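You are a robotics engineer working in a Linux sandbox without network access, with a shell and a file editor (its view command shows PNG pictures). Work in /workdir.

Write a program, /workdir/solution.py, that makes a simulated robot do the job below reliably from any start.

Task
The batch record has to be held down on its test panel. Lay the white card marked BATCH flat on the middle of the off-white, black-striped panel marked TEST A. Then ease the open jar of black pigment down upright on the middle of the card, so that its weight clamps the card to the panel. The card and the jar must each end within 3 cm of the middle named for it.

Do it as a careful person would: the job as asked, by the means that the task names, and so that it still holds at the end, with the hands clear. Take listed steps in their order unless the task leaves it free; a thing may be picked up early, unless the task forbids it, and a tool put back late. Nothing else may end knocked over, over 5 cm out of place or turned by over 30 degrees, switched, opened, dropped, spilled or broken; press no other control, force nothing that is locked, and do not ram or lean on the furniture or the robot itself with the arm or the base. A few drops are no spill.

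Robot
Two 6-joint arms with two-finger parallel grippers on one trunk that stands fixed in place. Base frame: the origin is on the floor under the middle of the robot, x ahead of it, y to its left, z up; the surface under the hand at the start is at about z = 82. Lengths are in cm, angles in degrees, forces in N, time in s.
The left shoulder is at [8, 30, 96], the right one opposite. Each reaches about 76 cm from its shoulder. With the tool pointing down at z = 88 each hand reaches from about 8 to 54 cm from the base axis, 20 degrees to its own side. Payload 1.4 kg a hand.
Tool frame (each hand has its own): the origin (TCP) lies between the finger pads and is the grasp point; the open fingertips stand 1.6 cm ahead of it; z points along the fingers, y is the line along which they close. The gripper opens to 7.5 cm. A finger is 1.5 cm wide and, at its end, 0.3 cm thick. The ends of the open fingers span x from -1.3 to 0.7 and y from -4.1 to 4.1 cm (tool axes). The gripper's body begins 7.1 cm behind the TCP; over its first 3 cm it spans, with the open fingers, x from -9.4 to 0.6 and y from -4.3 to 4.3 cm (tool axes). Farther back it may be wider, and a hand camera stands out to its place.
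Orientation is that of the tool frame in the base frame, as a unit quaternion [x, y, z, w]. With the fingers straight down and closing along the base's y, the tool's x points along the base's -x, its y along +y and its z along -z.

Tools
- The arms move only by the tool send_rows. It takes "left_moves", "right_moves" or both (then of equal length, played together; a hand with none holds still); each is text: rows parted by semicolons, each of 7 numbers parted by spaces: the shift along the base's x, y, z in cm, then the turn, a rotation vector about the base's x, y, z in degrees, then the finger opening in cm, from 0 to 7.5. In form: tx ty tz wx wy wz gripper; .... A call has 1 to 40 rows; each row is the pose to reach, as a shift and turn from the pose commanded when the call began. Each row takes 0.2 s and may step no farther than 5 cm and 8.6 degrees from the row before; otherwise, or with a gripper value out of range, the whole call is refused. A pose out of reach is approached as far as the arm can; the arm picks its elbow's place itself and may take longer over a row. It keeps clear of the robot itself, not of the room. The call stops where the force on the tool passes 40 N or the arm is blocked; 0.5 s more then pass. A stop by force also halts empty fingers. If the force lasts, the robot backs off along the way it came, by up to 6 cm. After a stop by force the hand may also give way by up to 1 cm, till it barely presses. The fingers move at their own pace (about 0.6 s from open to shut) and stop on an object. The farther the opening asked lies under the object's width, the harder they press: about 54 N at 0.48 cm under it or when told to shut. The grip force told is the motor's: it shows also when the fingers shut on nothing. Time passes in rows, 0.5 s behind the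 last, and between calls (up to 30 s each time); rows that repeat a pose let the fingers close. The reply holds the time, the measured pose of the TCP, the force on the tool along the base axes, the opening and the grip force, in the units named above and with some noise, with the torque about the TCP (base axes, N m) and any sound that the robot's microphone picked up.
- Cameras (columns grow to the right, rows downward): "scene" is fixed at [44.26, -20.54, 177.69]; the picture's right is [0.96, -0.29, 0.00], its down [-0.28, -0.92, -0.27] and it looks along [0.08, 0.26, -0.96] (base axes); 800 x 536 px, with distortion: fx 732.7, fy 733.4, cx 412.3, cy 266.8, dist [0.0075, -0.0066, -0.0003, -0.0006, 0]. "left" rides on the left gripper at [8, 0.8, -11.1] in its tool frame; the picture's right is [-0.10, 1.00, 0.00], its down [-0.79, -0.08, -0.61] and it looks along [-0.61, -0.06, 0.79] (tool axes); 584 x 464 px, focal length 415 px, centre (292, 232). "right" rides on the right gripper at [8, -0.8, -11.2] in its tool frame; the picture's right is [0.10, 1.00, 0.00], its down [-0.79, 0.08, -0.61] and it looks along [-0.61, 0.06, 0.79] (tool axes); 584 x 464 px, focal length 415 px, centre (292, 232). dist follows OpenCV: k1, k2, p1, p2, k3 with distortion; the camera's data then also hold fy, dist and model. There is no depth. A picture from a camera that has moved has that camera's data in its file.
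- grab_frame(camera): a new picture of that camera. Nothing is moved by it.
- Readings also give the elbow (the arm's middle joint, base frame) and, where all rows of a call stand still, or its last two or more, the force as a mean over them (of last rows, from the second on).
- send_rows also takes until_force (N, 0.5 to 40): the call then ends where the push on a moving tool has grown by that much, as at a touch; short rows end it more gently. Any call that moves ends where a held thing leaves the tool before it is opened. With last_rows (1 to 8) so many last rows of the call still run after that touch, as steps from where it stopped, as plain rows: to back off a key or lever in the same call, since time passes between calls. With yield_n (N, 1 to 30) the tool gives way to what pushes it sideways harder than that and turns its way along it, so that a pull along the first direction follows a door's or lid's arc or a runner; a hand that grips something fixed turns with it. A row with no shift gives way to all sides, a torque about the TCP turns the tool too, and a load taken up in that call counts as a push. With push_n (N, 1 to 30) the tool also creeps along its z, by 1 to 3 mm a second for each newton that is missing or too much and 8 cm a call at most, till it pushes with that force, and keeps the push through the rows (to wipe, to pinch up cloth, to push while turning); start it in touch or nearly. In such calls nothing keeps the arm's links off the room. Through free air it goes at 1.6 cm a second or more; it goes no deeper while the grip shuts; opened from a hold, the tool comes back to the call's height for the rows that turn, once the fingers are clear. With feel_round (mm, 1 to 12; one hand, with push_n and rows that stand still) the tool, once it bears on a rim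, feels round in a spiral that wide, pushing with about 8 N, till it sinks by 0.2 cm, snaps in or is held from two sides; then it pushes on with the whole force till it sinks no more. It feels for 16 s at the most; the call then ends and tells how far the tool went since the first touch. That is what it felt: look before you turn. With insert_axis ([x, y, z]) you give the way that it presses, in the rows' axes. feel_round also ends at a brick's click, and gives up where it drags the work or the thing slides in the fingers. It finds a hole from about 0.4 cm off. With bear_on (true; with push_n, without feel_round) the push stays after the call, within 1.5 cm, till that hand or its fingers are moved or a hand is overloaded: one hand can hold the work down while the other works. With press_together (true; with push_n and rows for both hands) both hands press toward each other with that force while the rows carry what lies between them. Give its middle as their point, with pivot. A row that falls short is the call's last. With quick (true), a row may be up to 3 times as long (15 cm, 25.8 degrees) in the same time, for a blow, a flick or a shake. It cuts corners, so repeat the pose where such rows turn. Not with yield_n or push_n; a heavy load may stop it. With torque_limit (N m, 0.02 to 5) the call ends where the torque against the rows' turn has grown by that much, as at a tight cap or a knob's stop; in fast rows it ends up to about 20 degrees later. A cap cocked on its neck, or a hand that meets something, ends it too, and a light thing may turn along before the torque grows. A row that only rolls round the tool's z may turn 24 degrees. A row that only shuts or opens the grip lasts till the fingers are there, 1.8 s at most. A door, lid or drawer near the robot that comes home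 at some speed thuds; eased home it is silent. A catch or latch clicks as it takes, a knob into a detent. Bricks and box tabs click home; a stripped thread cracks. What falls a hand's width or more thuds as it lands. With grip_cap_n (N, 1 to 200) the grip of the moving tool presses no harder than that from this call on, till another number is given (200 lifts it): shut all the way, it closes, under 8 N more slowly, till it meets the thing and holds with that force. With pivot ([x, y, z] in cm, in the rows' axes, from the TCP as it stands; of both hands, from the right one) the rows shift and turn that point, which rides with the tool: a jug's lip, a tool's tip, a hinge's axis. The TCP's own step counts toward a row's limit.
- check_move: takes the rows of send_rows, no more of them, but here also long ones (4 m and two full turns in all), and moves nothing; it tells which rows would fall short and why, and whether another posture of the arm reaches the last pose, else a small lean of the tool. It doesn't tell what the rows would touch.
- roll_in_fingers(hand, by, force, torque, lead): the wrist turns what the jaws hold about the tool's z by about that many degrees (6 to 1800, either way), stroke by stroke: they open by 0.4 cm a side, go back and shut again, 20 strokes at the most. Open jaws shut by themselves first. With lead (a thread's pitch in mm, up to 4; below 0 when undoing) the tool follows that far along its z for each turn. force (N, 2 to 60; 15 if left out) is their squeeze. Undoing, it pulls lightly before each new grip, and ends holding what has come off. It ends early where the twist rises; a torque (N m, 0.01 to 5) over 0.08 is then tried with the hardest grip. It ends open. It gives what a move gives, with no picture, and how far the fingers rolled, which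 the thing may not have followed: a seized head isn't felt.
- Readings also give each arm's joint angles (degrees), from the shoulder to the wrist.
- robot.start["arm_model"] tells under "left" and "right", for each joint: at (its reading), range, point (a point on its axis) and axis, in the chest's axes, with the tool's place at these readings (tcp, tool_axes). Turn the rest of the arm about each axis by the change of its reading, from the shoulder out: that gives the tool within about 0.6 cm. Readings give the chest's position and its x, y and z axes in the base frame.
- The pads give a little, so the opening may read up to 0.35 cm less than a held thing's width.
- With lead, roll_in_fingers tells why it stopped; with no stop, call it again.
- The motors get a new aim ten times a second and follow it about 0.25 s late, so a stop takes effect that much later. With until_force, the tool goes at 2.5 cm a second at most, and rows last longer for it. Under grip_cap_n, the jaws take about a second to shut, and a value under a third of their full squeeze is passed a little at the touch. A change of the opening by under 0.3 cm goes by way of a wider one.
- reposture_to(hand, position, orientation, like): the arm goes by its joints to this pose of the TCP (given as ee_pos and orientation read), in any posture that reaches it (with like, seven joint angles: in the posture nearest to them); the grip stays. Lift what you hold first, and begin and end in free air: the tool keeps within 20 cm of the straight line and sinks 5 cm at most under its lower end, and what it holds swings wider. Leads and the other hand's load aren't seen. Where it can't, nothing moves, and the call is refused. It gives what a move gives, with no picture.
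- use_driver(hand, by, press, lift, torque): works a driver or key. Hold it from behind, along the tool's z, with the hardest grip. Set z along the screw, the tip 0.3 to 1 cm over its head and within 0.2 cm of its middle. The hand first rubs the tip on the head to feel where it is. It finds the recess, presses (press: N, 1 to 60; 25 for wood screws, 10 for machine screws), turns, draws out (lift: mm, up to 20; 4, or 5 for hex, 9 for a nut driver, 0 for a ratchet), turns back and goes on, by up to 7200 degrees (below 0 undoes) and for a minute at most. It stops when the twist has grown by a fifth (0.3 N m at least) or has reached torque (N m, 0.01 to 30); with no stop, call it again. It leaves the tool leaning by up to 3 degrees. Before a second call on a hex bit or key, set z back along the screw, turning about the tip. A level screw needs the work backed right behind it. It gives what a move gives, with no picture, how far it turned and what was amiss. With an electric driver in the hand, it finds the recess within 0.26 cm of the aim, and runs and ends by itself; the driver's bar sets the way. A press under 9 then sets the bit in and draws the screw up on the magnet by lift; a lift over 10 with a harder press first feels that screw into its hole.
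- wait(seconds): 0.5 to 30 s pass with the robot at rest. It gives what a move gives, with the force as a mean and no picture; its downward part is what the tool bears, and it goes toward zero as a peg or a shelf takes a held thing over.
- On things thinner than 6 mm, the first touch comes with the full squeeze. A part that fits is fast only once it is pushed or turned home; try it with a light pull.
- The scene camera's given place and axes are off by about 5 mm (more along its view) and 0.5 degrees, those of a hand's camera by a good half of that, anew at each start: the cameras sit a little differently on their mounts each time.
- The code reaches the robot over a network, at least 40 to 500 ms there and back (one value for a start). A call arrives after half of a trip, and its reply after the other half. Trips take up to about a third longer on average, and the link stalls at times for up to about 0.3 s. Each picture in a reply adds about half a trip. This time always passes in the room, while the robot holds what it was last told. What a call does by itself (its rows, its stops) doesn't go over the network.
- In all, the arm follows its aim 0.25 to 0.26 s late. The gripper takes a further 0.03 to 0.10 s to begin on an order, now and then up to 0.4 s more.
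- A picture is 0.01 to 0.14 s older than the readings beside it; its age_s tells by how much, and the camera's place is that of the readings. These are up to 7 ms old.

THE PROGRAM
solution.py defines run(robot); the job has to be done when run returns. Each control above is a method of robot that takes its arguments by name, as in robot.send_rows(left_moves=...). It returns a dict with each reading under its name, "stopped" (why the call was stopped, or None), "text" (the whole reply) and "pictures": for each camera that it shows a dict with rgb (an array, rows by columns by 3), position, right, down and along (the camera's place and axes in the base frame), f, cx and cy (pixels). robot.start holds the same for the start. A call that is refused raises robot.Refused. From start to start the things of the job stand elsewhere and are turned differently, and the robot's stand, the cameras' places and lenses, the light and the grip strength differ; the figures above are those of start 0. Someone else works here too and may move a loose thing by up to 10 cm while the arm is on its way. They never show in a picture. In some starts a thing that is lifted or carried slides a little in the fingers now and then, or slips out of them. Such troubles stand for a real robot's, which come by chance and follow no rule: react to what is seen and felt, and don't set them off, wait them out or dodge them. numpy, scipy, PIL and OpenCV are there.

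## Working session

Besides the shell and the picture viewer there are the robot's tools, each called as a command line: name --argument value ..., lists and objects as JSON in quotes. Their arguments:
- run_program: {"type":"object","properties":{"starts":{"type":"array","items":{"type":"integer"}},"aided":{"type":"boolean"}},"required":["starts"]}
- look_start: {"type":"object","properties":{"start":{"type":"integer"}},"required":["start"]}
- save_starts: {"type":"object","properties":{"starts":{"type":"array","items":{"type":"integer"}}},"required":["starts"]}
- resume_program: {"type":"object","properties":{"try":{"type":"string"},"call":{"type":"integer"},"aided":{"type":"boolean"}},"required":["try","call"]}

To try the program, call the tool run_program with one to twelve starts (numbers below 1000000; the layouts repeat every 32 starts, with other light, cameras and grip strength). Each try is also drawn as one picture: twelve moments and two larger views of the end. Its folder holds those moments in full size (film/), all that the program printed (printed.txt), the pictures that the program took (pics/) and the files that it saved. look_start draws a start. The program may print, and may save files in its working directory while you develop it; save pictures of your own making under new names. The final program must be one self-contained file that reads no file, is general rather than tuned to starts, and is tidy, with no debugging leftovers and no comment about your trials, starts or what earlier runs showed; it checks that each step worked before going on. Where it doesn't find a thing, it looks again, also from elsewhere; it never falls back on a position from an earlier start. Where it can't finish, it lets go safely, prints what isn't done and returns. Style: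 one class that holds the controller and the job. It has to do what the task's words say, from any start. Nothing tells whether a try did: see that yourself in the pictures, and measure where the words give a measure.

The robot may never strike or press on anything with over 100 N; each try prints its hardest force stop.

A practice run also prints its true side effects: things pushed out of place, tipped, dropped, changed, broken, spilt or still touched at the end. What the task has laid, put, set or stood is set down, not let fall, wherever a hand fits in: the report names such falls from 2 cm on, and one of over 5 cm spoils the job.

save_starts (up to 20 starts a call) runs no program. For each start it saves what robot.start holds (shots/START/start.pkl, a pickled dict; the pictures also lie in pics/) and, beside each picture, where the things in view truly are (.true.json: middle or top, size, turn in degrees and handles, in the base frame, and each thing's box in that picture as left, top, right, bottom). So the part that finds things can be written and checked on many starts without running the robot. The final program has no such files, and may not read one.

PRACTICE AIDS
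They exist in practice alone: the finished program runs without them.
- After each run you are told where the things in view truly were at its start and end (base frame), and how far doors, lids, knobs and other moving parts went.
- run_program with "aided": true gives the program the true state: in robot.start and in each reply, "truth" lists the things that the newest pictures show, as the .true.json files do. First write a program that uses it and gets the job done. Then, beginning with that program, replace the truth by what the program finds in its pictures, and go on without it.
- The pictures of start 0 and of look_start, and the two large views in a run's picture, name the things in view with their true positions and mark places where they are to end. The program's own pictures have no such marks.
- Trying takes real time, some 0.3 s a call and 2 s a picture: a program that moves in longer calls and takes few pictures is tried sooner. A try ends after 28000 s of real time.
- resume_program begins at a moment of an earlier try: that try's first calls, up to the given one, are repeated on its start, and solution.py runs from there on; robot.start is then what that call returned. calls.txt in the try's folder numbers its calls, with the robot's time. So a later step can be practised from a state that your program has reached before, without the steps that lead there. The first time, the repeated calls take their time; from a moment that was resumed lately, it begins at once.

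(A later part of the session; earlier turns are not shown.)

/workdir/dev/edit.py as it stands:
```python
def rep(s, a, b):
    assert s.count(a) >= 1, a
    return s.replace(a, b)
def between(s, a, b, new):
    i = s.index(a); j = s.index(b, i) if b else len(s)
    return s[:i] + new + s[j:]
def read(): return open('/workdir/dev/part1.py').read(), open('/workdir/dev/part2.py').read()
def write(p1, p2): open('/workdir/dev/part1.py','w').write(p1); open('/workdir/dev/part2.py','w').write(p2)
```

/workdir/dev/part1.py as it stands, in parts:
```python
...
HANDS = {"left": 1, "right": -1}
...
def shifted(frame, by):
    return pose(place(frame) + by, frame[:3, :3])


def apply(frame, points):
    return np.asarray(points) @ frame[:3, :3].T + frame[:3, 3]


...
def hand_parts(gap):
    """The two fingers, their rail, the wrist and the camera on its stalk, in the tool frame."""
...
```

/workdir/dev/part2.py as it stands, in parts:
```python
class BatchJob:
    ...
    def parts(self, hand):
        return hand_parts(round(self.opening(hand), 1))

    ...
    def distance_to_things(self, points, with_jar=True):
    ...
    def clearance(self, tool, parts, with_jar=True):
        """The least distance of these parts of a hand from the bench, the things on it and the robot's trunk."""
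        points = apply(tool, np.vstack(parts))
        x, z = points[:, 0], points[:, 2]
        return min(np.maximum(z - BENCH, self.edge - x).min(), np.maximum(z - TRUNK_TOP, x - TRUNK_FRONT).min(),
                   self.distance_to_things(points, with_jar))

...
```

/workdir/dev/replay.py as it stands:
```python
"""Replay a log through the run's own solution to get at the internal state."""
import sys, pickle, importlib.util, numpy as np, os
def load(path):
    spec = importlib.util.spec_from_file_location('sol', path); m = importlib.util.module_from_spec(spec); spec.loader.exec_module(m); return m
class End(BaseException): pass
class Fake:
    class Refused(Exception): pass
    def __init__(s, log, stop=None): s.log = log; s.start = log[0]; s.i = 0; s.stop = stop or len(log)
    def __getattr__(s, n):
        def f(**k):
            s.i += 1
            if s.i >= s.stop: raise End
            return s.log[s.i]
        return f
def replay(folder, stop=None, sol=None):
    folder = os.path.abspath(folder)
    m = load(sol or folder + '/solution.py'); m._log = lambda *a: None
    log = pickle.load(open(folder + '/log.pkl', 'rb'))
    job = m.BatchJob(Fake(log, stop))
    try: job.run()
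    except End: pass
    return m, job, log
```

```bash
cd /workdir && sed -n 1,420p dev/part2.py
```

```text
class BatchJob:
    """The controller and the job. A step that goes wrong raises RuntimeError, and the job looks afresh."""

    def __init__(self, robot):
        self.robot = robot
        self.now = robot.start
        self.models = robot.start["arm_model"]
        self.chest = pose(robot.start["chest position"], np.transpose(robot.start["chest axes"]))
        self.scene = view_of(robot.start["pictures"]["scene"])
        self.mount = {hand: inv(self.reading(hand)) @ view_of(robot.start["pictures"][hand])["pose"] for hand in HANDS}
        self.commanded = {hand: self.reading(hand) for hand in HANDS}
        self.gap = dict.fromkeys(HANDS, 7.5)
        self.interrupted = set()
        self.sightings = {hand: [] for hand in HANDS}
        self.offsets = {hand: np.zeros(12) for hand in HANDS}
        self.holder = self.held = self.grip = self.held_gap = None
        self.card = self.panel = self.jar = self.carton = self.jar_home = None
        self.card_handled = self.card_fell = self.face_down = False
        self.other_jars = np.empty((0, 3))
        self.edge = 0.0
        self.setbacks = []

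    # Where the hands are.

    def reading(self, hand):
        return pose(self.now[f"{hand}_ee_pos"], Rotation.from_quat(self.now[f"{hand}_orientation"]).as_matrix())

    def opening(self, hand):
        return self.now[f"{hand}_finger_gap"]

    def solve(self, hand, poses):
        return joint_angles(self.models[hand], inv(self.chest) @ np.array(poses))

    def room(self, hand, *poses):
        return self.solve(hand, poses)[1].min()

    def tool_at(self, hand, angles):
        return self.chest @ posture(self.models[hand], angles)[0]

    def facing(self, hand, frame):
        """The heading from a hand's shoulder to a pose."""
        return bearing(place(frame) - apply(self.chest, self.models[hand]["point"][0]))

    def error_slopes(self, hand, tool):
        """How a tool's true pose follows from six joint offsets and six offsets of the whole frame."""
        angles = self.solve(hand, [tool])[0][0]
        here = self.tool_at(hand, angles)
        return np.column_stack([difference(here, self.tool_at(hand, angles + d)) for d in np.eye(6)] + [np.eye(6)])

    def error(self, hand, tool):
        return self.error_slopes(hand, tool) @ self.offsets[hand]

    def tool(self, hand):
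        return changed(self.reading(hand), self.error(hand, self.reading(hand)))

    def calibrate(self, hand, camera):
        """Fit a hand's offsets to all true poses found for its camera; the newest counts most."""
        reading = self.reading(hand)
        seen = difference(reading, camera @ inv(self.mount[hand]))
        noise = np.repeat([0.3, 0.5], 3)
        self.sightings[hand].append(np.column_stack([self.error_slopes(hand, reading), seen]) / noise[:, None])
        spread = np.array([0.6, 0.6, 0.6, 1.5, 1.5, 2, 0.8, 0.8, 0.3, 0.4, 0.4, 0.4])
        rows = np.vstack([*self.sightings[hand], 2 * self.sightings[hand][-1], np.eye(12, 13) / spread[:, None]])
        self.offsets[hand] = np.linalg.lstsq(rows[:, :12], rows[:, 12], rcond=None)[0]

    # What is in the way.

    def parts(self, hand):
        return hand_parts(round(self.opening(hand), 1))

    def load(self, hand):
        """What a hand holds, as a list of no or one solid in the tool frame."""
        return [apply(self.grip, SOLIDS[self.held])] if hand == self.holder else []

    def arm_solids(self, hand, tool):
        joints = apply(self.chest, posture(self.models[hand], self.solve(hand, [tool])[0][0])[1])
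        cube = 4.0 * np.array(list(product((-1, 1), repeat=3)))
        links = [np.vstack([one + cube, other + cube]) for one, other in zip(joints[1:4], joints[2:5])]
        return links + [apply(tool, part) for part in self.parts(hand) + self.load(hand)]

    def solids(self, *names):
        """The solids of those named things that stand at a known place."""
        return [apply(getattr(self, name), SOLIDS[name]) for name in names
                if getattr(self, name) is not None and name != self.held]

    def distance_to_things(self, points, with_jar=True):
        jars = self.other_jars
        if with_jar and self.solids("jar"):
            jars = np.vstack([jars, place(self.jar)])
        offset = points[:, None] - jars
        beyond = np.maximum(np.hypot(offset[..., 0], offset[..., 1]) - JAR_RADIUS, offset[..., 2] - JAR_HEIGHT)
        boxes = [slab_distance(frame, size, points).min()
                 for frame, size in ((self.panel, PANEL), (self.carton, CARTON)) if frame is not None]
        return min([beyond.min(initial=np.inf), *boxes])

    def clearance(self, tool, parts, with_jar=True):
        """The least distance of these parts of a hand from the bench, the things on it and the robot's trunk."""
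        points = apply(tool, np.vstack(parts))
        x, z = points[:, 0], points[:, 2]
        return min(np.maximum(z - BENCH, self.edge - x).min(), np.maximum(z - TRUNK_TOP, x - TRUNK_FRONT).min(),
                   self.distance_to_things(points, with_jar))

    def free_space(self, hand, tool):
        """The clearance of a hand as it is now, with its load, counting the card too."""
        parts = self.parts(hand) + self.load(hand)
        least = self.clearance(tool, parts)
        if self.solids("card"):
            least = min(least, slab_distance(self.card, CARD, apply(tool, np.vstack(parts))).min())
        return least

    # Moving.

    def send(self, hand, targets, gaps):
        """Command poses in terms of the readings, one row each, and check how the call went."""
        for first in range(0, len(targets), 40):
            batch = list(zip(targets, gaps))[first:first + 40]
            rows = [[*difference(self.commanded[hand], target), gap] for target, gap in batch]
            text = "; ".join(" ".join(f"{value:.3f}" for value in row) for row in rows)
            self.now = self.robot.send_rows(**{f"{hand}_moves": text})
            self.commanded[hand], self.gap[hand] = batch[-1]
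            lag = difference(self.commanded[hand], self.reading(hand))
            trouble = self.now["stopped"]
            if not trouble and (np.linalg.norm(lag[:3]) > 4 or np.linalg.norm(lag[3:]) > 12):
                trouble = "it fell short of its aim"
            if trouble:
                self.commanded[hand] = self.reading(hand)
                self.interrupted.add(hand)
            if hand == self.holder and self.has_slipped():
                self.lose()
            if trouble:
                raise RuntimeError(f"the {hand} hand stopped: {trouble}")

    def follow(self, hand, path):
        targets = [self.commanded[hand]]
        for tool in path:
            targets += line(targets[-1], changed(tool, -self.error(hand, tool)), 4.5, 8)
        targets = targets[1:] + targets[-1:]
        self.send(hand, targets, [self.gap[hand]] * len(targets))

    def go(self, hand, goal, step=1.5):
        self.follow(hand, line(self.tool(hand), goal, step, 4))

    def nudge(self, hand, by):
        """Shift the commanded pose, keeping whatever lead it has on the soft joints."""
        targets = line(self.commanded[hand], shifted(self.commanded[hand], by), 0.6)
        self.send(hand, targets, [self.gap[hand]] * len(targets))

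    def settle(self, hand, goal, tolerance=0.25):
        """Take up the lag that the joints' friction leaves."""
        for _ in range(3):
            miss = place(goal) - place(self.tool(hand))
            if np.linalg.norm(miss) < tolerance:
                return
            self.nudge(hand, np.clip(miss, -1, 1))
        if np.linalg.norm(place(goal) - place(self.tool(hand))) > tolerance + 0.7:
            raise RuntimeError(f"the {hand} hand does not get to its place")

    def touch_down(self, hand, goal):
        """Ease down to a pose, and on in small steps till the tool stops sinking."""
        self.go(hand, shifted(goal, 0.6 * Z), 0.5)
        stalled = 0
        while self.tool(hand)[2, 3] > goal[2, 3] - 2:
            before = self.tool(hand)[2, 3]
            self.nudge(hand, -0.35 * Z)
            height = self.tool(hand)[2, 3]
            stalled = stalled + 1 if before - height < 0.12 else 0
            if stalled >= (1 if height < goal[2, 3] + 0.4 else 3):
                return
        raise RuntimeError(f"the {hand} hand felt nothing under it")

    def arc(self, hand, start, end):
        """Poses along which all joints turn evenly."""
        first, last = self.solve(hand, [start, end])[0]
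        count = int(np.linalg.norm((last - first) * [1.5, 1.5, 1, 1, 1, 1]) / 6) + 2
        return [self.tool_at(hand, angles) for angles in np.linspace(first, last, count)[1:]]

    def route(self, hand, goal):
        """A clear path to a pose, or None. A held jar stays upright and goes round things before over them."""
        start = self.tool(hand)
        detours = [[]]
        if hand == self.holder:
            middle = changed(start, difference(start, goal) / 2)
            detours += [[spot] for far in (5, 10, 15) for spot in around(middle, far, 45)]
        for rise, back in product((4, 8, 14, 20), (0, 5, 10)):
            up, over = (shifted(end, rise * Z - back * toward(self.facing(hand, end))) for end in (start, goal))
            detours += [[up], [over], [up, over]]
        ends = [(place(end), self.free_space(hand, end)) for end in (start, goal)]

        def clear(tool):
            needed = min(space - 0.3 + 0.2 * np.linalg.norm(place(tool) - end) for end, space in ends)
            return self.free_space(hand, tool) > min(needed, 2.2)

        for detour in detours:
            if detour and self.room(hand, *detour) < 3:
                continue
            stops, path = [start, *detour, goal], []
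            for one, other in zip(stops, stops[1:]):
                path += line(one, other, 2, 4) if self.held == "jar" else self.arc(hand, one, other)
            if self.room(hand, *path) > min(1, self.room(hand, start) - 1) and all(map(clear, path)):
                return path
        return None

    def travel(self, hand, goals):
        """Go to the first of these poses that is in reach and has a clear way to it."""
        for goal in goals:
            if self.room(hand, goal) > 4 and self.free_space(hand, goal) > 1.2:
                path = self.route(hand, goal)
                if path:
                    self.follow(hand, path)
                    return goal
        raise RuntimeError(f"the {hand} hand has no clear way")

    def park(self, hand):
        """Swing an arm out to its side, clear of the work and of the scene camera's view."""
        side = HANDS[hand]
        goal = pose([28, 55 * side, BENCH + 22], aim(48 * side, 70))
        if apart(self.tool(hand), goal) > 5:
            if self.tool(hand)[2, 3] < BENCH + 10:
                self.travel(hand, [shifted(self.tool(hand), 9 * Z - back * X) for back in (0, 3, 6, -3, 10)] + [goal])
            self.travel(hand, [goal])
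        if hand in self.interrupted:
            # After a stop the pose that the rows count from is not known exactly; this call sets it anew.
            self.interrupted.remove(hand)
            self.commanded[hand] = self.reading(hand)
            position, orientation, angles = (list(self.now[f"{hand}_{key}"])
                                             for key in ("ee_pos", "orientation", "joint angles"))
            self.now = self.robot.reposture_to(hand=hand, position=position, orientation=orientation, like=angles)

    # Holding.

    def set_gap(self, hand, gap, rows=1):
        if gap != self.gap[hand] or abs(gap - self.opening(hand)) > 0.4:
            gaps = [*np.linspace(self.opening(hand), gap, rows + 1)[1:].clip(0, 7.5), gap, gap]
            self.send(hand, [self.commanded[hand]] * len(gaps), gaps)

    def take(self, hand, name):
        grip, gap = inv(self.tool(hand)) @ getattr(self, name), self.gap[hand]
        self.set_gap(hand, 0.0, 4)
        low, high = GRIP_WIDTHS[name]
        if not low < self.opening(hand) < high:
            self.set_gap(hand, gap)
            self.go(hand, self.tool(hand) @ pose(-5 * Z))
            raise RuntimeError(f"the fingers missed the {name}")
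        self.holder, self.held, self.held_gap = hand, name, self.opening(hand)
        self.grip = shifted(grip, -grip[1, 3] * Y)

    def has_slipped(self):
        """The card hardly shows in the opening, but its loss also stops the call."""
        gap = self.opening(self.holder)
        if self.held == "card":
            return bool(self.now["stopped"]) and gap < max(self.held_gap - 0.02, 0.015)
        return gap < GRIP_WIDTHS["jar"][0]

    def lose(self):
        name = self.held
        self.card_fell |= name == "card"
        self.leave(BENCH)
        raise RuntimeError(f"the {name} is not in the fingers")

    def leave(self, height):
        """Note that the held thing is let go, to lie level at this height."""
        setattr(self, self.held, levelled(self.tool(self.holder) @ self.grip, height))
        self.holder = self.held = None

    # Looking.

    def look(self, camera):
        view = view_of(self.robot.grab_frame(camera=camera)["pictures"][camera])
        if camera == "scene":
            return hiding(view, [solid for hand in HANDS for solid in self.arm_solids(hand, self.tool(hand))], 8)
        view = hiding(view, [apply(self.reading(camera), part) for part in self.parts(camera)[:3] + self.load(camera)])
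        view["pose"] = self.tool(camera) @ self.mount[camera]
        things = self.solids(*SOLIDS) + [SOLIDS["jar"] + foot for foot in self.other_jars]
        true_pose = register(hiding(view, things, 4), hiding(self.scene, things, 2))
        if true_pose is not None and apart(true_pose, view["pose"]) < 5:
            self.calibrate(camera, true_pose)
        return {**view, "pose": self.tool(camera) @ self.mount[camera]}

    def look_at(self, hand, thing, heading, dip, roll, distance):
        """Look at a thing with a hand camera, past the fingers, with the tool about at these angles."""
        sight = unit(np.array([-0.33 * np.sign(roll), -0.2, 1]))
        goals = []
        for farther, steeper, aside in product((0, 5, 10), (0, 10, -10, 20, 30), (0, 15, -15, 30, -30)):
            axes = aim(heading + aside, dip + steeper, roll)
            goals.append(pose(place(thing) - axes @ apply(self.mount[hand], sight * (distance + farther)), axes))
        self.travel(hand, goals)
        return self.look(hand)

    def sight_in(self, hand, thing, *stance):
        """Look at a thing. If too little bench shows to calibrate the hand, look at bare bench first."""
        known = len(self.sightings[hand])
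        view = self.look_at(hand, thing, *stance)
        if len(self.sightings[hand]) > known:
            return view
        for y in (0, 15, -15):
            if len(self.sightings[hand]) == known:
                spot = shifted(WORK, y * HANDS[hand] * Y - 7 * X)
                self.look_at(hand, spot, self.facing(hand, spot), 70, 0, 38)
        return self.look_at(hand, thing, *stance)

    def look_past(self, hand, near, points, share):
        """Look with the scene camera, with the hand as close to a pose as leaves a share of these points in sight."""
        def cost(spot):
            over_floor = hand == self.holder and (spot @ self.grip)[0, 3] < self.edge + 6
            return apart(spot, near) + 0.2 * apart(spot, here) + 20 * over_floor

        def shows(spot):
            return in_sight(hiding(unhidden(self.scene), self.arm_solids(hand, spot), 10), points).sum() > needed

        here, needed = self.tool(hand), share * in_sight(unhidden(self.scene), points).sum()
        spots = [shifted(spot, max(far - 16, 0) * Z / 2)
                 for far in (3, 6, 9, 12, 16, 20, 25, 32) for spot in around(near, far, 30)]
        self.travel(hand, filter(shows, sorted([near, *spots], key=cost)))
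        return self.look("scene")

    def find_again(self, hand, near, name):
        """With a hand close by, see that a thing is still there; if it is not, clear more and more of the view."""
        thing = getattr(self, name)
        find, size, share = {"jar": (self.find_jar, (6, 6, 3), 0.98), "card": (self.find_card, CARD, 0.9),
                             "panel": (self.find_panel, PANEL, 0.65)}[name]
        for margin in (0, 4, 10):
            points = grid(size[0] / 2 + margin, size[1] / 2 + margin, 1) + size[2] * Z
            view = self.look_past(hand, near, apply(thing, points), 0.95 if margin else share)
            if find(view, thing, 16):
                return view
        raise RuntimeError(f"the {name} is not where it was")

    def level_under(self, frame, *sheets):
        """The height of the bench at a place, with those of the sheets that lie flat there."""
        level = BENCH
        for sheet, size in sheets:
            if sheet is not None and sheet[2, 3] < BENCH + 2:
                level += size[2] * all(abs(apply(inv(sheet), place(frame))[:2]) < size[:2] / 2)
        return level

    def find_jar(self, view, near, reach):
        """The black pigment is the darkest of all, and without hue."""
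        jars = search_jars(view, pose([*near[:2, 3], BENCH]), reach)
        if not jars:
            return False
        foot, colour = jars[0]
        if colour.max() > 0.45 * np.median(view["grey"]) or np.ptp(colour) > 0.3 * colour.max() + 2:
            return False
        others = np.reshape([other for other, _ in jars[1:]], (-1, 3))
        unseen = [old for old in self.other_jars if np.linalg.norm([foot, *others] - old, axis=1).min() > 4]
        self.other_jars = np.vstack([others, *unseen])
        level = self.level_under(pose(foot), (self.panel, PANEL), (self.card, CARD))
        self.jar = along_sight(view, pose(foot), level)
        if self.jar_home is None:
            self.jar_home = self.jar
        return True

    def find_card(self, view, near, reach):
        """The card lies on its carton, or low on the bench or the panel; the size of its print tells which."""
        view = hiding(view, self.solids("jar"), 3)
        high, low = levelled(near, BENCH + CARTON[2] + CARD[2]), levelled(near, BENCH + CARD[2])
        score, card = max((search_sheet(view, "BATCH", plane, reach, 4)[0] for plane in (high, low)),
                          key=lambda fit: fit[0])
        face = "BATCH"
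        if score < 0.78 and self.card_fell:
            face, view = "BLANK", hiding(view, self.solids("panel"), 2)
            score, card = search_sheet(view, face, low, reach)[0]
        if score < 0.78:
            return False
        if card[2, 3] < BENCH + 6:
            level = self.level_under(card, (self.panel, PANEL)) + CARD[2]
            card = fit_sheet(view, face, along_sight(view, card, level))[1]
        else:
            if view["pose"][2, 3] > card[2, 3] + 40:
                card = along_sight(view, card, high[2, 3])
            if not self.card_handled:
                self.carton = shifted(card, -CARD[2] * Z)
        self.card, self.face_down = card, face == "BLANK"
        return True

    def find_panel(self, view, near, reach):
        """The panel is told from its twin by its letter; once the card covers that, by its place."""
        view = hiding(view, self.solids("jar", "card", "carton"), 2)
        fits = search_sheet(view, "TEST A", levelled(near, BENCH + PANEL[2]), reach)
        panels = [panel for score, panel in fits if score > 0.77]
        if self.panel is None:
            leads = [letter_lead(view, panel) for panel in panels]
            panels = [panel for panel, lead in zip(panels, leads) if lead >= max(0.12, *leads)]
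        else:
            panels = [panel for panel in panels if apart(panel, self.panel) < 16]
        if panels:
            self.panel = panels[0]
        return bool(panels)

    def card_under_jar(self, view, before):
        """Whether the jar covers the card's print, and all round it looks as in an earlier scene picture."""
        if self.card is None or self.jar is None or apart(self.jar, self.card) > 7:
            return False
        points = apply(self.card, grid(CARD[0] / 2 + 0.6, CARD[1] / 2 + 0.6, 0.25))
        weight = in_sight(hiding(view, self.solids("jar"), 4), points)
        new, old = (detail(sample(softened(each, place(self.card), 0.25), project(each, points)), weight, 4)
                    for each in (view, before))
        return new @ old > 0.7

    def views(self):
        """The scene camera's view, twice, then the hand cameras' from over the bench."""
        yield self.scene
        yield self.look("scene")
        for hand, side in HANDS.items():
            for x, y in ((-10, 40), (7, 25), (-10, 15), (3, 0)):
                spot = shifted(WORK, x * X + y * side * Y)
                yield self.look_at(hand, spot, self.facing(hand, spot), 80, 0, 42)
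            self.park(hand)

    def survey(self):
        """With both arms out of the way, find the jar, the card and the panel."""
        for hand in HANDS:
            self.park(hand)
        before, self.scene = self.scene, self.look("scene")
        self.edge = bench_edge(self.scene)
        missing = {"jar": self.find_jar, "card": self.find_card, "panel": self.find_panel}
        for view in self.views():
            for name, find in list(missing.items()):
                known = getattr(self, name)
                if (known is not None and find(view, known, 12)
```

```bash
cd /workdir && sed -n 420,900p dev/part2.py
```

```text
                if (known is not None and find(view, known, 12)
                        or name == "card" and view is self.scene and self.card_under_jar(view, before)
                        or find(view, WORK, 50)):
                    del missing[name]
            if not missing:
                break
        for hand in HANDS:
            self.park(hand)
        if missing:
            raise RuntimeError("cannot find the " + " or the ".join(missing))
        self.scene = hiding(self.scene, self.solids(*SOLIDS), 2)

    # Picking up and laying the card.

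    def pinches(self):
        """Ways to pinch an end of the card that overhangs its carton: merit, grip and the tool's poses."""
        for (a, b), roll, heading in product(product((-1, 1), repeat=2), (90, -90), range(0, 91, 15)):
            way = toward(heading) * (-a, -b, 0)
            tip = (CARD / 2 - (1.6, 2.7, 0)) * (a, b, -1)
            tool = self.card @ pose(tip - FINGERTIP * way, aim(bearing(way), 0, roll))
            space = self.clearance(tool, hand_parts(3.5))
            if space > 0.4:
                yield 10 * min(space, 1), inv(tool) @ self.card, [tool @ pose(-5 * Z), tool, shifted(tool, 3.5 * Z)]

    def scoops(self, card):
        """Ways to raise an end of the card that overhangs the bench on one finger, till it can be pinched."""
        if card[0, 0] < 0:
            card = card @ pose((0, 0, 0), turn(Z, 180))
        hinge = card @ pose(CARD * (0.5, 0, -1))
        for aside, side, dip in product((0, -2.2, 2.2), (1, -1), (28, 36)):
            axes = aim(bearing(card[:3, 0]), dip, 90 * side)
            end, finger = np.array([-CARD[0], aside, 0]), np.array([0, -2 * side, FINGERTIP - 2.5])
            tools = [pose(apply(hinge, turn(Y, tilt) @ end) - axes @ finger, axes) for tilt in range(-4, dip - 7, 4)]
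            space = min(self.clearance(tool, hand_parts(4.0)) for tool in (tools[0], tools[-1]))
            if space > 0.8:
                raised = inv(axes) @ card[:3, :3] @ turn(Y, dip)
                grip = pose(finger * Z + raised @ (CARD[0] / 2, -aside, 0), raised @ turn(X, 180 * self.face_down))
                yield 10 * min(space, 2) - dip, grip, [shifted(tools[0], -4.5 * card[:3, 0]), *tools]

    def laying(self, grip, heading, dip, last_dip):
        """Tool poses that rest the held card's far side on the panel, let its near side down, and draw away."""
        side = np.sign(grip[1, 2])
        axes, steep = aim(heading, dip, 90 * side), aim(heading, last_dip, 90 * side)
        card = apply(pose((0, 0, 0), axes) @ grip, np.array(list(product((-1, 1), (-1, 1), (-2,)))) * CARD / 2)
        rest = pose(place(self.panel) - [*card.mean(0)[:2], card[:, 2].min() - 0.15], axes)
        back, tip = -toward(heading), np.array([0, -1.8 * side, FINGERTIP])
        spot = [*(apply(rest, tip) + back)[:2], self.panel[2, 3] + 0.7]
        low = pose(spot - steep @ tip, steep)
        return rest, low, shifted(low, 4 * back)

    def layings(self, hand, grip):
        """The ways in reach to lay a card so held, with their merit: it is best lengthwise on the panel."""
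        level = aim(0, 0, 90 * np.sign(grip[1, 2]))
        square = bearing(self.panel[:3, 1]) - bearing(level @ grip[:3, 0])
        choices = list(product(range(0, 360, 10), ((17, 42), (22, 42), (28, 45), (20, 30))))
        ways = [self.laying(grip, square + skew, *dips) for skew, dips in choices]
        rooms = self.solve(hand, np.concatenate(ways))[1].reshape(len(ways), -1).min(1)
        return [(min(room, 15) - 0.4 * abs((skew + 90) % 180 - 90) - 0.5 * dips[0] + 0.5 * dips[1], way)
                for (skew, dips), way, room in zip(choices, ways, rooms) if room > 6]

    def can_lay(self, way):
        parts = hand_parts(3.0)
        return (self.clearance(way[0], parts) > 0.8 and min(self.clearance(tool, parts) for tool in way) > 0.5
                and min(self.clearance(shifted(tool, 2 * Z), parts) for tool in way) > 2)

    def plan_card(self, pickups, hands=HANDS):
        """The hand, the grip and the tool's poses of the best pickup after which the card can be laid, or None."""
        plans = []
        for (merit, grip, tools), hand in product(pickups, hands):
            room = self.room(hand, *tools)
            if room > 6:
                plans += [(merit + more + min(room, 15), way, (hand, grip, tools))
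                          for more, way in self.layings(hand, grip)]
        plans.sort(key=lambda plan: -plan[0])
        return next((pickup for _, way, pickup in plans if self.can_lay(way)), None)

    def plan_pinch(self, hands):
        plan = self.plan_card(self.pinches(), hands)
        if plan is None:
            raise RuntimeError("no hand can both pinch the card and lay it")
        return plan

    def pinch_card(self):
        hand, grip, tools = self.plan_pinch(HANDS)
        planned = self.card
        self.set_gap(hand, 1.0)
        view = self.sight_in(hand, self.card, bearing(tools[0][:3, 2]), 30, 90 * np.sign(grip[1, 2]), 24)
        if not self.find_card(view, self.card, 12) or np.linalg.norm(place(self.card) - place(planned)) > 3:
            raise RuntimeError("the card is not where it was")
        before, pinch, lifted = (self.card @ inv(planned) @ tool for tool in tools)
        self.set_gap(hand, 3.5)
        self.settle(hand, self.travel(hand, [before, before @ pose(-2 * Z)]), 0.4)
        self.card_handled = True
        self.go(hand, pinch, 1.0)
        self.settle(hand, pinch)
        self.take(hand, "card")
        self.go(hand, lifted, 0.8)

    def scoop_card(self, hand, grip, tools):
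        planned = self.card
        self.set_gap(hand, 4.0)
        self.sight_in(hand, shifted(self.card, 10 * X), self.facing(hand, self.card), 70, 0, 34)
        self.find_again(hand, shifted(tools[0], 6 * Z), "card")
        if apart(self.card, planned) > 0.6:
            raise RuntimeError("the card has been moved")
        self.settle(hand, self.travel(hand, [shifted(tools[0], (place(tools[0]) - place(tools[1])) / 3 + Z)]), 0.4)
        self.follow(hand, line(tools[0], tools[1], 0.8))
        self.settle(hand, tools[1])
        self.follow(hand, tools[2:])
        self.card = self.tool(hand) @ grip
        self.take(hand, "card")
        self.go(hand, shifted(tools[-1], 3 * Z + 3 * X), 0.8)

    def check_pinch(self, hand, scene):
        """See how the card sits in the fingers. If it lies elsewhere, it is not held."""
        bare = hiding(unhidden(scene), self.arm_solids(hand, self.tool(hand))[:-1], 4)
        score, card = search_sheet(bare, "BATCH", self.tool(hand) @ self.grip, 8)[0]
        if score > 0.75 and slab_distance(card, CARD, apply(self.tool(hand), FINGERTIP * Z)) < 1:
            self.grip = inv(self.tool(hand)) @ card
            self.card_fell = self.face_down = False
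        elif self.find_card(bare, WORK, 50):
            self.lose()

    def plan_laying(self, hand):
        here = self.tool(hand)
        ways = sorted(self.layings(hand, self.grip),
                      key=lambda item: 0.03 * np.linalg.norm(difference(here, item[1][0])[3:]) - item[0])
        for _, way in ways:
            if self.can_lay(way):
                return way
        raise RuntimeError("the card cannot be laid on the panel from this grip")

    def lay_card(self):
        hand = self.holder
        rest = self.plan_laying(hand)[0]
        self.look_at(hand, self.panel, bearing(rest[:3, 2]), 40, 90 * np.sign(self.grip[1, 2]), 30)
        self.check_pinch(hand, self.find_again(hand, shifted(rest, 4 * Z), "panel"))
        rest, low, away = self.plan_laying(hand)
        self.travel(hand, [shifted(rest, rise * Z) for rise in (4, 3, 2)])
        self.go(hand, rest, 0.8)
        self.settle(hand, rest, 0.35)
        self.leave(self.panel[2, 3] + CARD[2])
        self.set_gap(hand, 3.0, 5)
        self.follow(hand, line(rest, low, 0.5, 3) + line(low, away, 0.6))

    def return_card(self):
        """Put the held card back on its carton."""
        hand = self.holder
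        if self.carton is None:
            raise RuntimeError("there is no carton to put the card back on")
        tools = [self.carton @ pose(CARD[2] * Z, turn(Z, yaw)) @ inv(self.grip) for yaw in (0, 180, 30, -30, 150, 210)]
        above = self.travel(hand, [shifted(tool, 3 * Z) for tool in tools if self.clearance(tool, hand_parts(3.5)) > 0])
        self.go(hand, shifted(above, -3 * Z), 0.8)
        self.leave(self.carton[2, 3] + CARD[2])
        self.set_gap(hand, 3.5, 5)
        self.go(hand, self.tool(hand) @ pose(-6 * Z))

    # Sliding a card that lies flat.

    def slides(self, goal, onto_panel):
        """Paths along which the card can slide to a pose without running into anything."""
        def space(card):
            return self.distance_to_things(apply(levelled(card, BENCH + (3 if onto_panel else 0.3)), SOLIDS["card"]))

        needed = min(space(self.card) - 0.2, 1.0)
        for detour in [[]] + [[spot] for far in (8, 16) for spot in around(self.card, far, 45) if not onto_panel]:
            stops = [self.card, *detour, levelled(goal, self.card[2, 3])]
            path = [card for one, other in zip(stops, stops[1:]) for card in line(one, other, 0.8, 3)]
            if all(card[0, 3] > self.edge + 1.5 and space(card) > needed for card in path[::-2]):
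                yield [self.card, *path]

    def slide_card(self, paths):
        """Draw the card along the first of these paths that a hand can follow, under two fingertips."""
        for path in paths:
            for dip, aside, hand in product((70, 55, 40), (0, 30, -30, 60, -60), HANDS):
                axes = aim(self.facing(hand, self.card) + aside, dip)
                press = inv(self.card) @ pose(place(self.card) - axes @ (0.6, 0, FINGERTIP), axes)
                tools = [card @ press for card in path]
                if self.room(hand, *tools, shifted(tools[0], 4 * Z)) > 8 and all(
                        self.clearance(shifted(tool, 3 * Z), hand_parts(2.5)) > 1.5 for tool in tools[::2]):
                    return self.draw(hand, tools)
        raise RuntimeError("the card cannot be slid from where it lies")

    def draw(self, hand, tools):
        self.set_gap(hand, 2.5)
        self.sight_in(hand, self.card, self.facing(hand, self.card), 70, 0, 34)
        self.travel(hand, [shifted(tools[0], 4 * Z)])
        self.touch_down(hand, tools[0])
        lead = self.commanded[hand][2, 3] - self.reading(hand)[2, 3]
        sink = self.tool(hand)[2, 3] - tools[0][2, 3] + lead - 0.3
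        self.follow(hand, [shifted(tool, sink * Z) for tool in tools])
        self.nudge(hand, np.clip(place(tools[-1]) - place(self.tool(hand)), -1, 1) * (1, 1, 0))
        self.card = levelled(self.tool(hand) @ inv(tools[0]) @ self.card, self.card[2, 3])
        self.go(hand, shifted(self.tool(hand), 5 * Z), 0.8)

    def places_at_edge(self):
        """Poses at the bench's edge from which the card can be scooped up, the nearest first."""
        now = bearing(self.card[:3, 0])
        cards = [pose([self.edge + 2, y, BENCH + CARD[2]], turn(Z, now + (yaw - now + 90) % 180 - 90))
                 for y, yaw in product(range(-36, 37, 6), range(-60, 61, 15))]
        cards.sort(key=lambda card: apart(card, self.card) + 0.2 * abs(difference(self.card, card)[5]))
        return (card for card in cards
                if self.distance_to_things(apply(card, SOLIDS["card"])) > 2 and self.plan_card(self.scoops(card)))

    # The jar.

    def standing(self, hand, grip, spot):
        """The tool pose that best stands a jar so held on a spot, or None."""
        best, parts = (-np.inf, None), hand_parts(7.5)
        for yaw in range(-90, 91, 10):
            tool = pose(place(spot), turn(Z, yaw)) @ inv(grip)
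            room = self.room(hand, tool, shifted(tool, 7 * Z - 2 * tool[:3, 2]))
            if room > 4 and self.clearance(tool, parts, False) > 0.3:
                space = self.clearance(shifted(tool, 3 * Z), parts, False)
                merit = min(room, 20) + 5 * min(space, 3) - 0.05 * abs(yaw)
                if merit > best[0]:
                    best = merit, tool
        return best[1]

    def plan_jar(self, spot):
        """The hand and the tool pose that best grip the jar between its neighbours to stand it on a spot, or None."""
        choices = list(product(range(-90, 91, 6), range(27, 71, 4), (2.5, 3.1, 3.7)))
        tools = [pose(place(self.jar) + height * Z - 0.3 * toward(heading), aim(heading, dip))
                 for heading, dip, height in choices]
        plans = []
        for hand in HANDS:
            for (_, dip, height), tool, room in zip(choices, tools, self.solve(hand, tools)[1]):
                if room > 4:
                    fingers = self.clearance(shifted(tool, 1.5 * Z), hand_parts(7.5)[:2], False)
                    body = self.clearance(tool, hand_parts(7.5)[2:], False)
                    if self.clearance(tool, hand_parts(7.5)[:2], False) > -0.2 and body > 0.5:
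                        merit = min(room, 12) + 15 * min(fingers, 1.2) + 8 * min(body, 2.5) - 0.2 * abs(dip - 50)
                        plans.append((merit - 6 * height, hand, tool))
        plans.sort(key=lambda plan: -plan[0])
        return next(((hand, tool) for _, hand, tool in plans
                     if self.standing(hand, inv(tool) @ self.jar, spot) is not None), None)

    def pick_jar(self, hand, tool):
        heading, planned = bearing(tool[:3, 2]), self.jar
        back = -toward(heading)
        self.set_gap(hand, 7.5)
        self.sight_in(hand, shifted(self.jar, 5 * back), heading, 70, 0, 30)
        self.find_again(hand, shifted(tool, 6 * back + 5 * Z), "jar")
        if apart(self.jar, planned) > 1:
            raise RuntimeError("the jar has been moved")
        tool = shifted(tool, place(self.jar) - place(planned))
        self.settle(hand, self.travel(hand, [shifted(tool, 5 * back + rise * Z) for rise in (2, 4, 6)]), 0.4)
        self.go(hand, tool, 0.8)
        self.settle(hand, tool)
        self.take(hand, "jar")
        lifted = shifted(tool, 1.5 * back + (BENCH + 4 - self.jar[2, 3]) * Z)
        self.go(hand, lifted, 0.8)
        for _ in range(4):
            if self.tool(hand)[2, 3] < lifted[2, 3] - 1.5:
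                self.nudge(hand, 0.5 * Z)

    def plan_standing(self, spot):
        tool = self.standing(self.holder, self.grip, spot)
        if tool is None:
            raise RuntimeError("the jar cannot be stood there from this grip")
        return tool

    def stand_jar(self, spot):
        hand, tool = self.holder, self.plan_standing(spot)
        self.travel(hand, [shifted(tool, 3 * Z)])
        self.touch_down(hand, tool)
        self.leave(spot[2, 3])
        self.set_gap(hand, 7.5, 5)
        self.go(hand, shifted(self.tool(hand), 7 * Z - 2 * tool[:3, 2]))

    def spare_spots(self, near):
        """Spots of bare bench for the jar, out of the way of the work, the nearest to a pose first."""
        spots = [pose([*(place(near) + offset)[:2], BENCH]) for offset in grid(21, 21, 3).reshape(-1, 3)]
        spots.sort(key=lambda spot: apart(spot, near))
        return (spot for spot in spots if spot[0, 3] > self.edge + 6 and apart(spot, self.card) > 11
                and self.distance_to_things(apply(spot, SOLIDS["jar"]), False) > 2)

    def move_jar_aside(self, near):
        for spot in islice(self.spare_spots(near), 8):
            plan = self.plan_jar(spot)
            if plan:
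                self.pick_jar(*plan)
                return self.stand_jar(spot)
        raise RuntimeError("no hand can move the jar")

    # The job.

    def card_is_laid(self):
        if self.card is None or self.panel is None or self.held == "card" or self.face_down:
            return False
        clamped = self.jar is not None and apart(self.jar, self.card) < 3
        return self.card[2, 3] < BENCH + 2 and apart(self.card, self.panel) < TOLERANCE + 0.5 * clamped

    def card_step(self):
        """Bring the card a stage nearer to the middle of the panel."""
        over_panel = abs(apply(inv(self.panel) @ self.card, grid(*CARD[:2] / 2, 0.3))[..., :2]) < PANEL[:2] / 2
        if self.jar[2, 3] > BENCH + 0.1:
            self.move_jar_aside(self.jar_home)
        elif self.card[2, 3] > BENCH + 2:
            self.pinch_card()
            self.lay_card()
        elif over_panel.all(-1).mean() > 0.1 and not self.face_down:
            self.slide_card(self.slides(pose(place(self.panel), self.card[:3, :3]), True))
        elif plan := self.plan_card(self.scoops(self.card)):
            self.scoop_card(*plan)
            self.lay_card()
        else:
            self.slide_card(path for card in self.places_at_edge() for path in self.slides(card, False))

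    def jar_step(self):
        """Stand the jar on the card; if no one hand can, pass it on by way of the middle of the bench."""
        plan = self.plan_jar(self.card)
        if plan is None:
            return self.move_jar_aside(shifted(WORK, -7 * X))
        self.pick_jar(*plan)
        view = self.find_again(self.holder, shifted(self.plan_standing(self.card), 3 * Z), "card")
        self.find_panel(view, self.panel, 16)
        if not self.card_is_laid():
            raise RuntimeError("the card has been moved off the middle of the panel")
        return self.stand_jar(self.card)

    def put_down(self):
        """Set down safely whatever a setback has left in a hand."""
        if self.held == "card":
            self.return_card()
        elif self.held == "jar":
            spots = (spot for spot in self.spare_spots(self.jar_home)
                     if self.standing(self.holder, self.grip, spot) is not None)
            self.stand_jar(next(spots, self.jar))

    def advance(self):
        """Look, and do the next step that is wanting. True when none is."""
        self.put_down()
        self.survey()
        if not self.card_is_laid():
            self.card_step()
        elif apart(self.jar, self.card) > TOLERANCE:
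            self.jar_step()
        else:
            return True
        return False

    def attempt(self, step, *arguments):
        try:
            return step(*arguments)
        except (RuntimeError, self.robot.Refused) as trouble:
            self.setbacks.append(str(trouble))
            print(f"Setback: {trouble}.")
            return False

    def run(self):
        for _ in range(18):
            if self.attempt(self.advance):
                print(f"Done: the card lies {apart(self.card, self.panel):.1f} cm from the panel's middle, "
                      f"the jar {apart(self.jar, self.card):.1f} cm from the card's.")
                return
            if self.setbacks and self.setbacks.count(self.setbacks[-1]) > 3:
                break
        self.attempt(self.put_down)
        for hand in HANDS:
            if hand != self.holder:
                self.attempt(self.park, hand)
        if not self.card_is_laid():
            print("Not done: the card is not seen to lie on the middle of the panel.")
        print("Not done: the jar is not seen to stand on the middle of the card.")


def run(robot):
    BatchJob(robot).run()
```

```bash
cd /workdir && cat dev/hook.py; echo ------; cat dev/build.sh; echo ------; cat dev/tplan.py; echo -----; cat dev/edit.py; echo ----; cat dev/show.sh; echo ----; cat dev/t2.py; ls runs | tail -30
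```

```text
# ---- development logging
import pickle, traceback, time
np.set_printoptions(precision=2, suppress=True, linewidth=200)
def _log(*a):
    with open('out.txt', 'a') as f: print(*a, file=f)
def _p(T): return None if T is None else f"{place(T)}@{bearing(T[:3,0]):.0f}"
def _t(T): return f"{place(T)} h{bearing(T[:3,2]):.0f} d{-np.degrees(np.arcsin(T[2,2])):.0f} r{np.degrees(np.arctan2(T[2,1],-T[2,0])):.0f}"
def _wrap(name, fmt):
    f = getattr(BatchJob, name)
    def g(s, *a, **k):
        r = 'EXC'
        try:
            r = f(s, *a, **k); return r
        finally: _log(name, fmt(s, a, r))
    setattr(BatchJob, name, g)
def _who(): return '/'.join([f.name for f in traceback.extract_stack() if f.name not in ('g', '<lambda>', '_who', 'follow', 'run', 'attempt', 'advance', '<module>', '_run_code', '_run_module_as_main')][-3:])
_wrap('send', lambda s, a, r: f"{_who()} {s.now['time_s']} {a[0][0]} {_t(s.tool(a[0]))} lag{difference(s.commanded[a[0]], s.reading(a[0]))[:3]} gap {s.now[a[0]+'_finger_gap']} Fz {s.now[a[0]+'_wrist_force'][2]} {s.now['stopped'] or ''} { {k:v for k,v in s.now.items() if not k.startswith(('left','right','chest','t','pict','stopped'))} or ''}")
_wrap('calibrate', lambda s, a, r: f"{s.error(a[0], s.reading(a[0]))}")
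_wrap('find_card', lambda s, a, r: f"{r} {_p(s.card)}")
_wrap('find_panel', lambda s, a, r: f"{r} {_p(s.panel)}")
_wrap('find_jar', lambda s, a, r: f"{r} {_p(s.jar)} {len(s.other_jars)}")
_ss = search_sheet
def search_sheet(*a, **k):
    r = _ss(*a, **k); _log('   search', a[1], 'from', _p(a[2]), '->', _p(r[0][1]), np.array([x[0] for x in r[:3]])); return r
class _Tap:
    def __init__(s, robot): s.r = robot; s.start = robot.start; s.Refused = robot.Refused; s.log = [robot.start]
    def __getattr__(s, n):
        def f(**k):
            r = getattr(s.r, n)(**k); s.log.append(r)
            if n == 'grab_frame' and 'truth' in r:
                _log('   TRUTH', [(t['name'][:7], t['centre'], t.get('yaw'), t.get('tilt')) for t in r['truth'][:3]])
            return r
        return f
def run(robot):
    t = _Tap(robot)
    try: BatchJob(t).run()
    finally: pickle.dump(t.log, open('log.pkl', 'wb')); _log('cpu', time.process_time())
------
cd /workdir; cat dev/part1.py dev/part2.py "$@" > solution.py; python3 -c "import solution"
------
# plan on all known layouts without the robot
from replay import *
import time, re, glob, json
m = load('solution.py'); m._log = lambda *a: None
LAY = {0:(58,7,51.8,-11.4,-17),1:(53,7,40.7,-33.2,149),2:(58,7,41.7,-30.4,-70),3:(53,7,46.5,-6.9,-108),4:(58,7,42.3,4.3,-3),5:(63,2,46.4,-22.4,79),6:(58,12,43.8,-22.6,-81),7:(58,12,40.2,-12.4,29),8:(58,12,50.6,-7,-44),9:(58,7,44.5,-17.3,-15),10:(58,2,49.9,-26.6,164),11:(58,7,48.2,10.5,180),12:(58,7,48.6,-31.6,83),13:(58,12,40.7,-8.1,23),14:(53,7,47,-30.1,-130),15:(63,22,44.2,-14.6,149),16:(53,7,40.4,-20,-26),17:(63,2,57,-27,84),18:(58,12,47.7,-20.6,125),19:(58,12,50.7,-26.8,56),20:(58,2,40.2,-29.1,25),21:(58,2,48.9,-22.7,138)}
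JARS = np.array([(66,-23.7),(69.8,-27.9),(69.4,-19),(73,-23.3),(73.8,-31.8),(70.2,-12.9),(74.7,-17.2),(77.1,-27.2),(78.5,-21.7),(80.2,-31.8),(75.8,-11.4),(80.3,-16.3),(82.3,-10.9)])
ST = pickle.load(open('shots/0/start.pkl','rb'))
def make(cx, cy, px, py, yaw, robot=None):
    job = m.BatchJob(robot or Fake([ST])); sh = np.array([cx-58, cy-7])
    job.card = m.pose([cx,cy,93.7], m.turn(m.Z,-90)); job.carton = m.shifted(job.card, -0.2*m.Z)
    job.panel = m.pose([px,py,82.6], m.turn(m.Z,yaw)); job.jar = job.jar_home = m.pose([*(sh+(65.1,-15.2)),82])
    job.other_jars = np.column_stack([JARS+sh, np.full(len(JARS),82)]); job.edge = cx-25
    return job
if __name__ == '__main__':
  for n, L in LAY.items():
    job = make(*L); t = time.time()
    hand, grip, tools = job.plan_pinch(m.HANDS); job.grip = grip
    out = f"{n:2d} {hand[0]} pinch {m._t(tools[1]).split(']')[1]} sp {job.clearance(tools[1], m.hand_parts(3.5)):.1f} lay{m._t(job.plan_laying(hand)[0]).split(']')[1]}"
    job.card = m.levelled(job.panel @ m.pose((0,0,0), m.turn(m.Z,90)), 82.8)
    hand, tool = job.plan_jar(job.card)
    fp = m.apply(tool, np.vstack(m.hand_parts(7.5)[:2]))
    print(out, f"| {hand[0]} z{tool[2,3]:.1f}{m._t(tool).split(']')[1]} fing {job.distance_to_things(fp, False):.1f} low {fp[:,2].min()-82:.1f} body {job.clearance(tool, m.hand_parts(7.5)[2:], False):.1f} room {job.room(hand, tool):.0f} {time.time()-t:.1f}s")
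-----
def rep(s, a, b):
    assert s.count(a) >= 1, a
    return s.replace(a, b)
def between(s, a, b, new):
    i = s.index(a); j = s.index(b, i) if b else len(s)
    return s[:i] + new + s[j:]
def read(): return open('/workdir/dev/part1.py').read(), open('/workdir/dev/part2.py').read()
def write(p1, p2): open('/workdir/dev/part1.py','w').write(p1); open('/workdir/dev/part2.py','w').write(p2)
----
sed 's/^send //; s/<module>\///; s/_run_code\///' /workdir/runs/$1/out.txt | tr -s ' ' | cut -c1-${2:-140}
----
import glob, re, sys, numpy as np, pickle
np.set_printoptions(precision=1, suppress=True, linewidth=200, sign=' ')
def vec(l): return np.array(re.search(r'\[(.*?)\]', l)[1].split(), float)
for f in sorted(sum([glob.glob(f'runs/{p}*/out.txt') for p in sys.argv[1:]], [])):
    L = open(f).read().split('\n')
    cal = ''.join('Y' if 'calibrate' in L[i+1] else '-' for i, l in enumerate(L) if 'look_at/travel' in l)
    out = f[5:-8].ljust(15) + cal[:6].ljust(7)
    try:
        i = next(k for k, l in enumerate(L) if 'lay_card/look_at' in l)
        c = re.search(r'from (\[.*?\])@(-?\d+) -> (\[.*?\])@(-?\d+) \[ ?([\d.]+)', next(l for l in L[i:] if 'BATCH' in l))
        out += f"grip {(vec(c[3])-vec(c[1]))[:2]} {int(c[4])-int(c[2]):3d} {c[5]:5s}"
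        t = next(l for l in L if 'pick_jar/take' in l); d = [l for l in L if 'touch_down' in l]; o = L[L.index(d[-1])+1]
        gap = lambda l: re.search(r'\] gap ([\d.]+)', l)[1]
        out += f" take z {vec(t)[2]:.1f} touch {vec(d[-1])[2]-vec(t)[2]-0.8:5.2f} n{len(d)} open {vec(o)-vec(d[-1])} gap {gap(t)} {gap(d[-1])}"
    except (StopIteration, IndexError): pass
    log = pickle.load(open(f.replace('out.txt', 'log.pkl'), 'rb'))
    extra = {x[:110] for r in log[1:] if 'left_ee_pos' in r for x in r['text'].split('\n') if not x.startswith(('left', 'right', 'chest', 'time_s'))}
    print(out, extra or '')
006_start18
006_start21
006_start6
007_start0
008_start0
008_start1
008_start2
008_start3
008_start4
008_start5
009_start10
009_start11
009_start12
009_start13
009_start14
009_start15
009_start16
009_start4
009_start6
009_start7
009_start8
009_start9
010_start17
010_start18
010_start19
010_start20
010_start21
010_start3204
010_start3206
010_start3211
```

```bash
cd /workdir/dev && python3 - <<'E'
from edit import *
p1,p2=read()
p2=between(p2,"                    fingers = self.clearance(shifted(tool, 1.5 * Z)","                        merit = min(room, 12)","""                    fingers = self.distance_to_things(apply(tool, np.vstack(parts[:2])), False)
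                    body = self.clearance(tool, parts[2:], False)
                    if self.clearance(tool, parts[:2], False) > -0.2 and body > 0.5:
""")
p2=rep(p2,"""        plans = []
        for hand in HANDS:
            for (_, dip, height)""","""        plans, parts = [], hand_parts(7.5)
        for hand in HANDS:
            for (_, dip, height)""")
write(p1,p2)
E
cd /workdir && sh dev/build.sh dev/hook.py && PYTHONPATH=dev python3 dev/tplan.py
```

```text
Traceback (most recent call last):
  File "/workdir/dev/tplan.py", line 4, in <module>
    m = load('solution.py'); m._log = lambda *a: None
  File "/workdir/dev/replay.py", line 4, in load
    spec = importlib.util.spec_from_file_location('sol', path); m = importlib.util.module_from_spec(spec); spec.loader.exec_module(m); return m
                                                                                                           ~~~~~~~~~~~~~~~~~~~~~~~^^^
  File "/workdir/solution.py", line 9, in <module>
    import cv2
ModuleNotFoundError: No module named 'cv2'
```

```bash
cd /workdir && python3 dev/tplan.py
```

```text
 0 r pinch  h75 d-0 r90 sp 0.8 lay h58 d17 r90 | r z84.5 h-6 d47 r0 fing 0.6 low 0.9 body 3.9 room 35 0.4s
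 1 r pinch  h75 d-0 r90 sp 0.8 lay h44 d17 r90 | r z84.5 h-6 d47 r0 fing 0.6 low 0.9 body 4.2 room 71 0.5s
 2 r pinch  h75 d-0 r90 sp 0.8 lay h25 d17 r90 | r z84.5 h-6 d47 r0 fing 0.6 low 0.9 body 4.2 room 35 0.4s
 3 r pinch  h90 d-0 r-90 sp 1.0 lay h-18 d17 r-90 | r z84.5 h-6 d47 r0 fing 0.6 low 0.9 body 3.9 room 71 0.5s
 4 r pinch  h75 d-0 r90 sp 0.8 lay h72 d17 r90 | r z84.5 h-6 d47 r0 fing 0.6 low 0.9 body 4.2 room 35 0.4s
 5 r pinch  h75 d-0 r-90 sp 0.8 lay h-26 d17 r-90 | r z84.5 h-6 d43 r0 fing 0.6 low 0.9 body 3.0 room 20 0.3s
 6 r pinch  h60 d-0 r-90 sp 0.7 lay h-21 d17 r-90 | r z84.5 h-6 d47 r0 fing 0.6 low 0.9 body 4.2 room 21 0.3s
 7 r pinch  h60 d-0 r90 sp 0.7 lay h89 d17 r90 | r z84.5 h-6 d47 r0 fing 0.6 low 0.9 body 4.2 room 21 0.4s
 8 r pinch  h75 d-0 r90 sp 0.8 lay h31 d17 r90 | r z84.5 h-6 d47 r0 fing 0.6 low 0.9 body 3.9 room 21 0.3s
 9 r pinch  h75 d-0 r90 sp 0.8 lay h60 d17 r90 | r z84.5 h-6 d47 r0 fing 0.6 low 0.9 body 3.9 room 35 0.4s
10 r pinch  h75 d-0 r90 sp 0.8 lay h59 d17 r90 | r z84.5 h-6 d47 r0 fing 0.6 low 0.9 body 3.9 room 46 0.4s
11 r pinch  h75 d-0 r90 sp 0.8 lay h75 d17 r90 | r z84.5 h-6 d47 r0 fing 0.6 low 0.9 body 4.2 room 35 0.4s
12 r pinch  h75 d-0 r-90 sp 0.8 lay h-22 d17 r-90 | r z84.5 h-6 d47 r0 fing 0.6 low 0.9 body 4.2 room 35 0.4s
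13 r pinch  h75 d-0 r90 sp 0.8 lay h98 d17 r90 | r z84.5 h-6 d47 r0 fing 0.6 low 0.9 body 4.2 room 21 0.4s
14 r pinch  h90 d-0 r-90 sp 1.0 lay h-40 d17 r-90 | r z84.5 h-6 d47 r0 fing 0.6 low 0.9 body 4.2 room 71 0.5s
15 l pinch  h-45 d-0 r-90 sp 0.5 lay h-76 d17 r-90 | l z85.7 h-12 d31 r0 fing 0.4 low 2.3 body 1.6 room 5 0.3s
16 r pinch  h75 d-0 r90 sp 0.8 lay h49 d17 r90 | r z84.5 h-6 d47 r0 fing 0.6 low 0.9 body 3.9 room 71 0.5s
17 r pinch  h75 d-0 r-90 sp 0.8 lay h-21 d17 r-90 | r z84.5 h-6 d43 r0 fing 0.6 low 0.9 body 3.1 room 20 0.3s
18 r pinch  h90 d-0 r90 sp 1.0 lay h35 d17 r90 | r z84.5 h-6 d47 r0 fing 0.6 low 0.9 body 4.2 room 21 0.4s
19 r pinch  h90 d-0 r-90 sp 1.0 lay h-34 d17 r-90 | r z84.5 h-6 d47 r0 fing 0.6 low 0.9 body 4.2 room 21 0.4s
20 l pinch  h-75 d-0 r90 sp 0.8 lay h-50 d17 r90 | r z84.5 h-6 d47 r0 fing 0.6 low 0.9 body 4.2 room 46 0.4s
21 r pinch  h75 d-0 r90 sp 0.8 lay h33 d17 r90 | r z84.5 h-6 d47 r0 fing 0.6 low 0.9 body 3.9 room 46 0.4s
```

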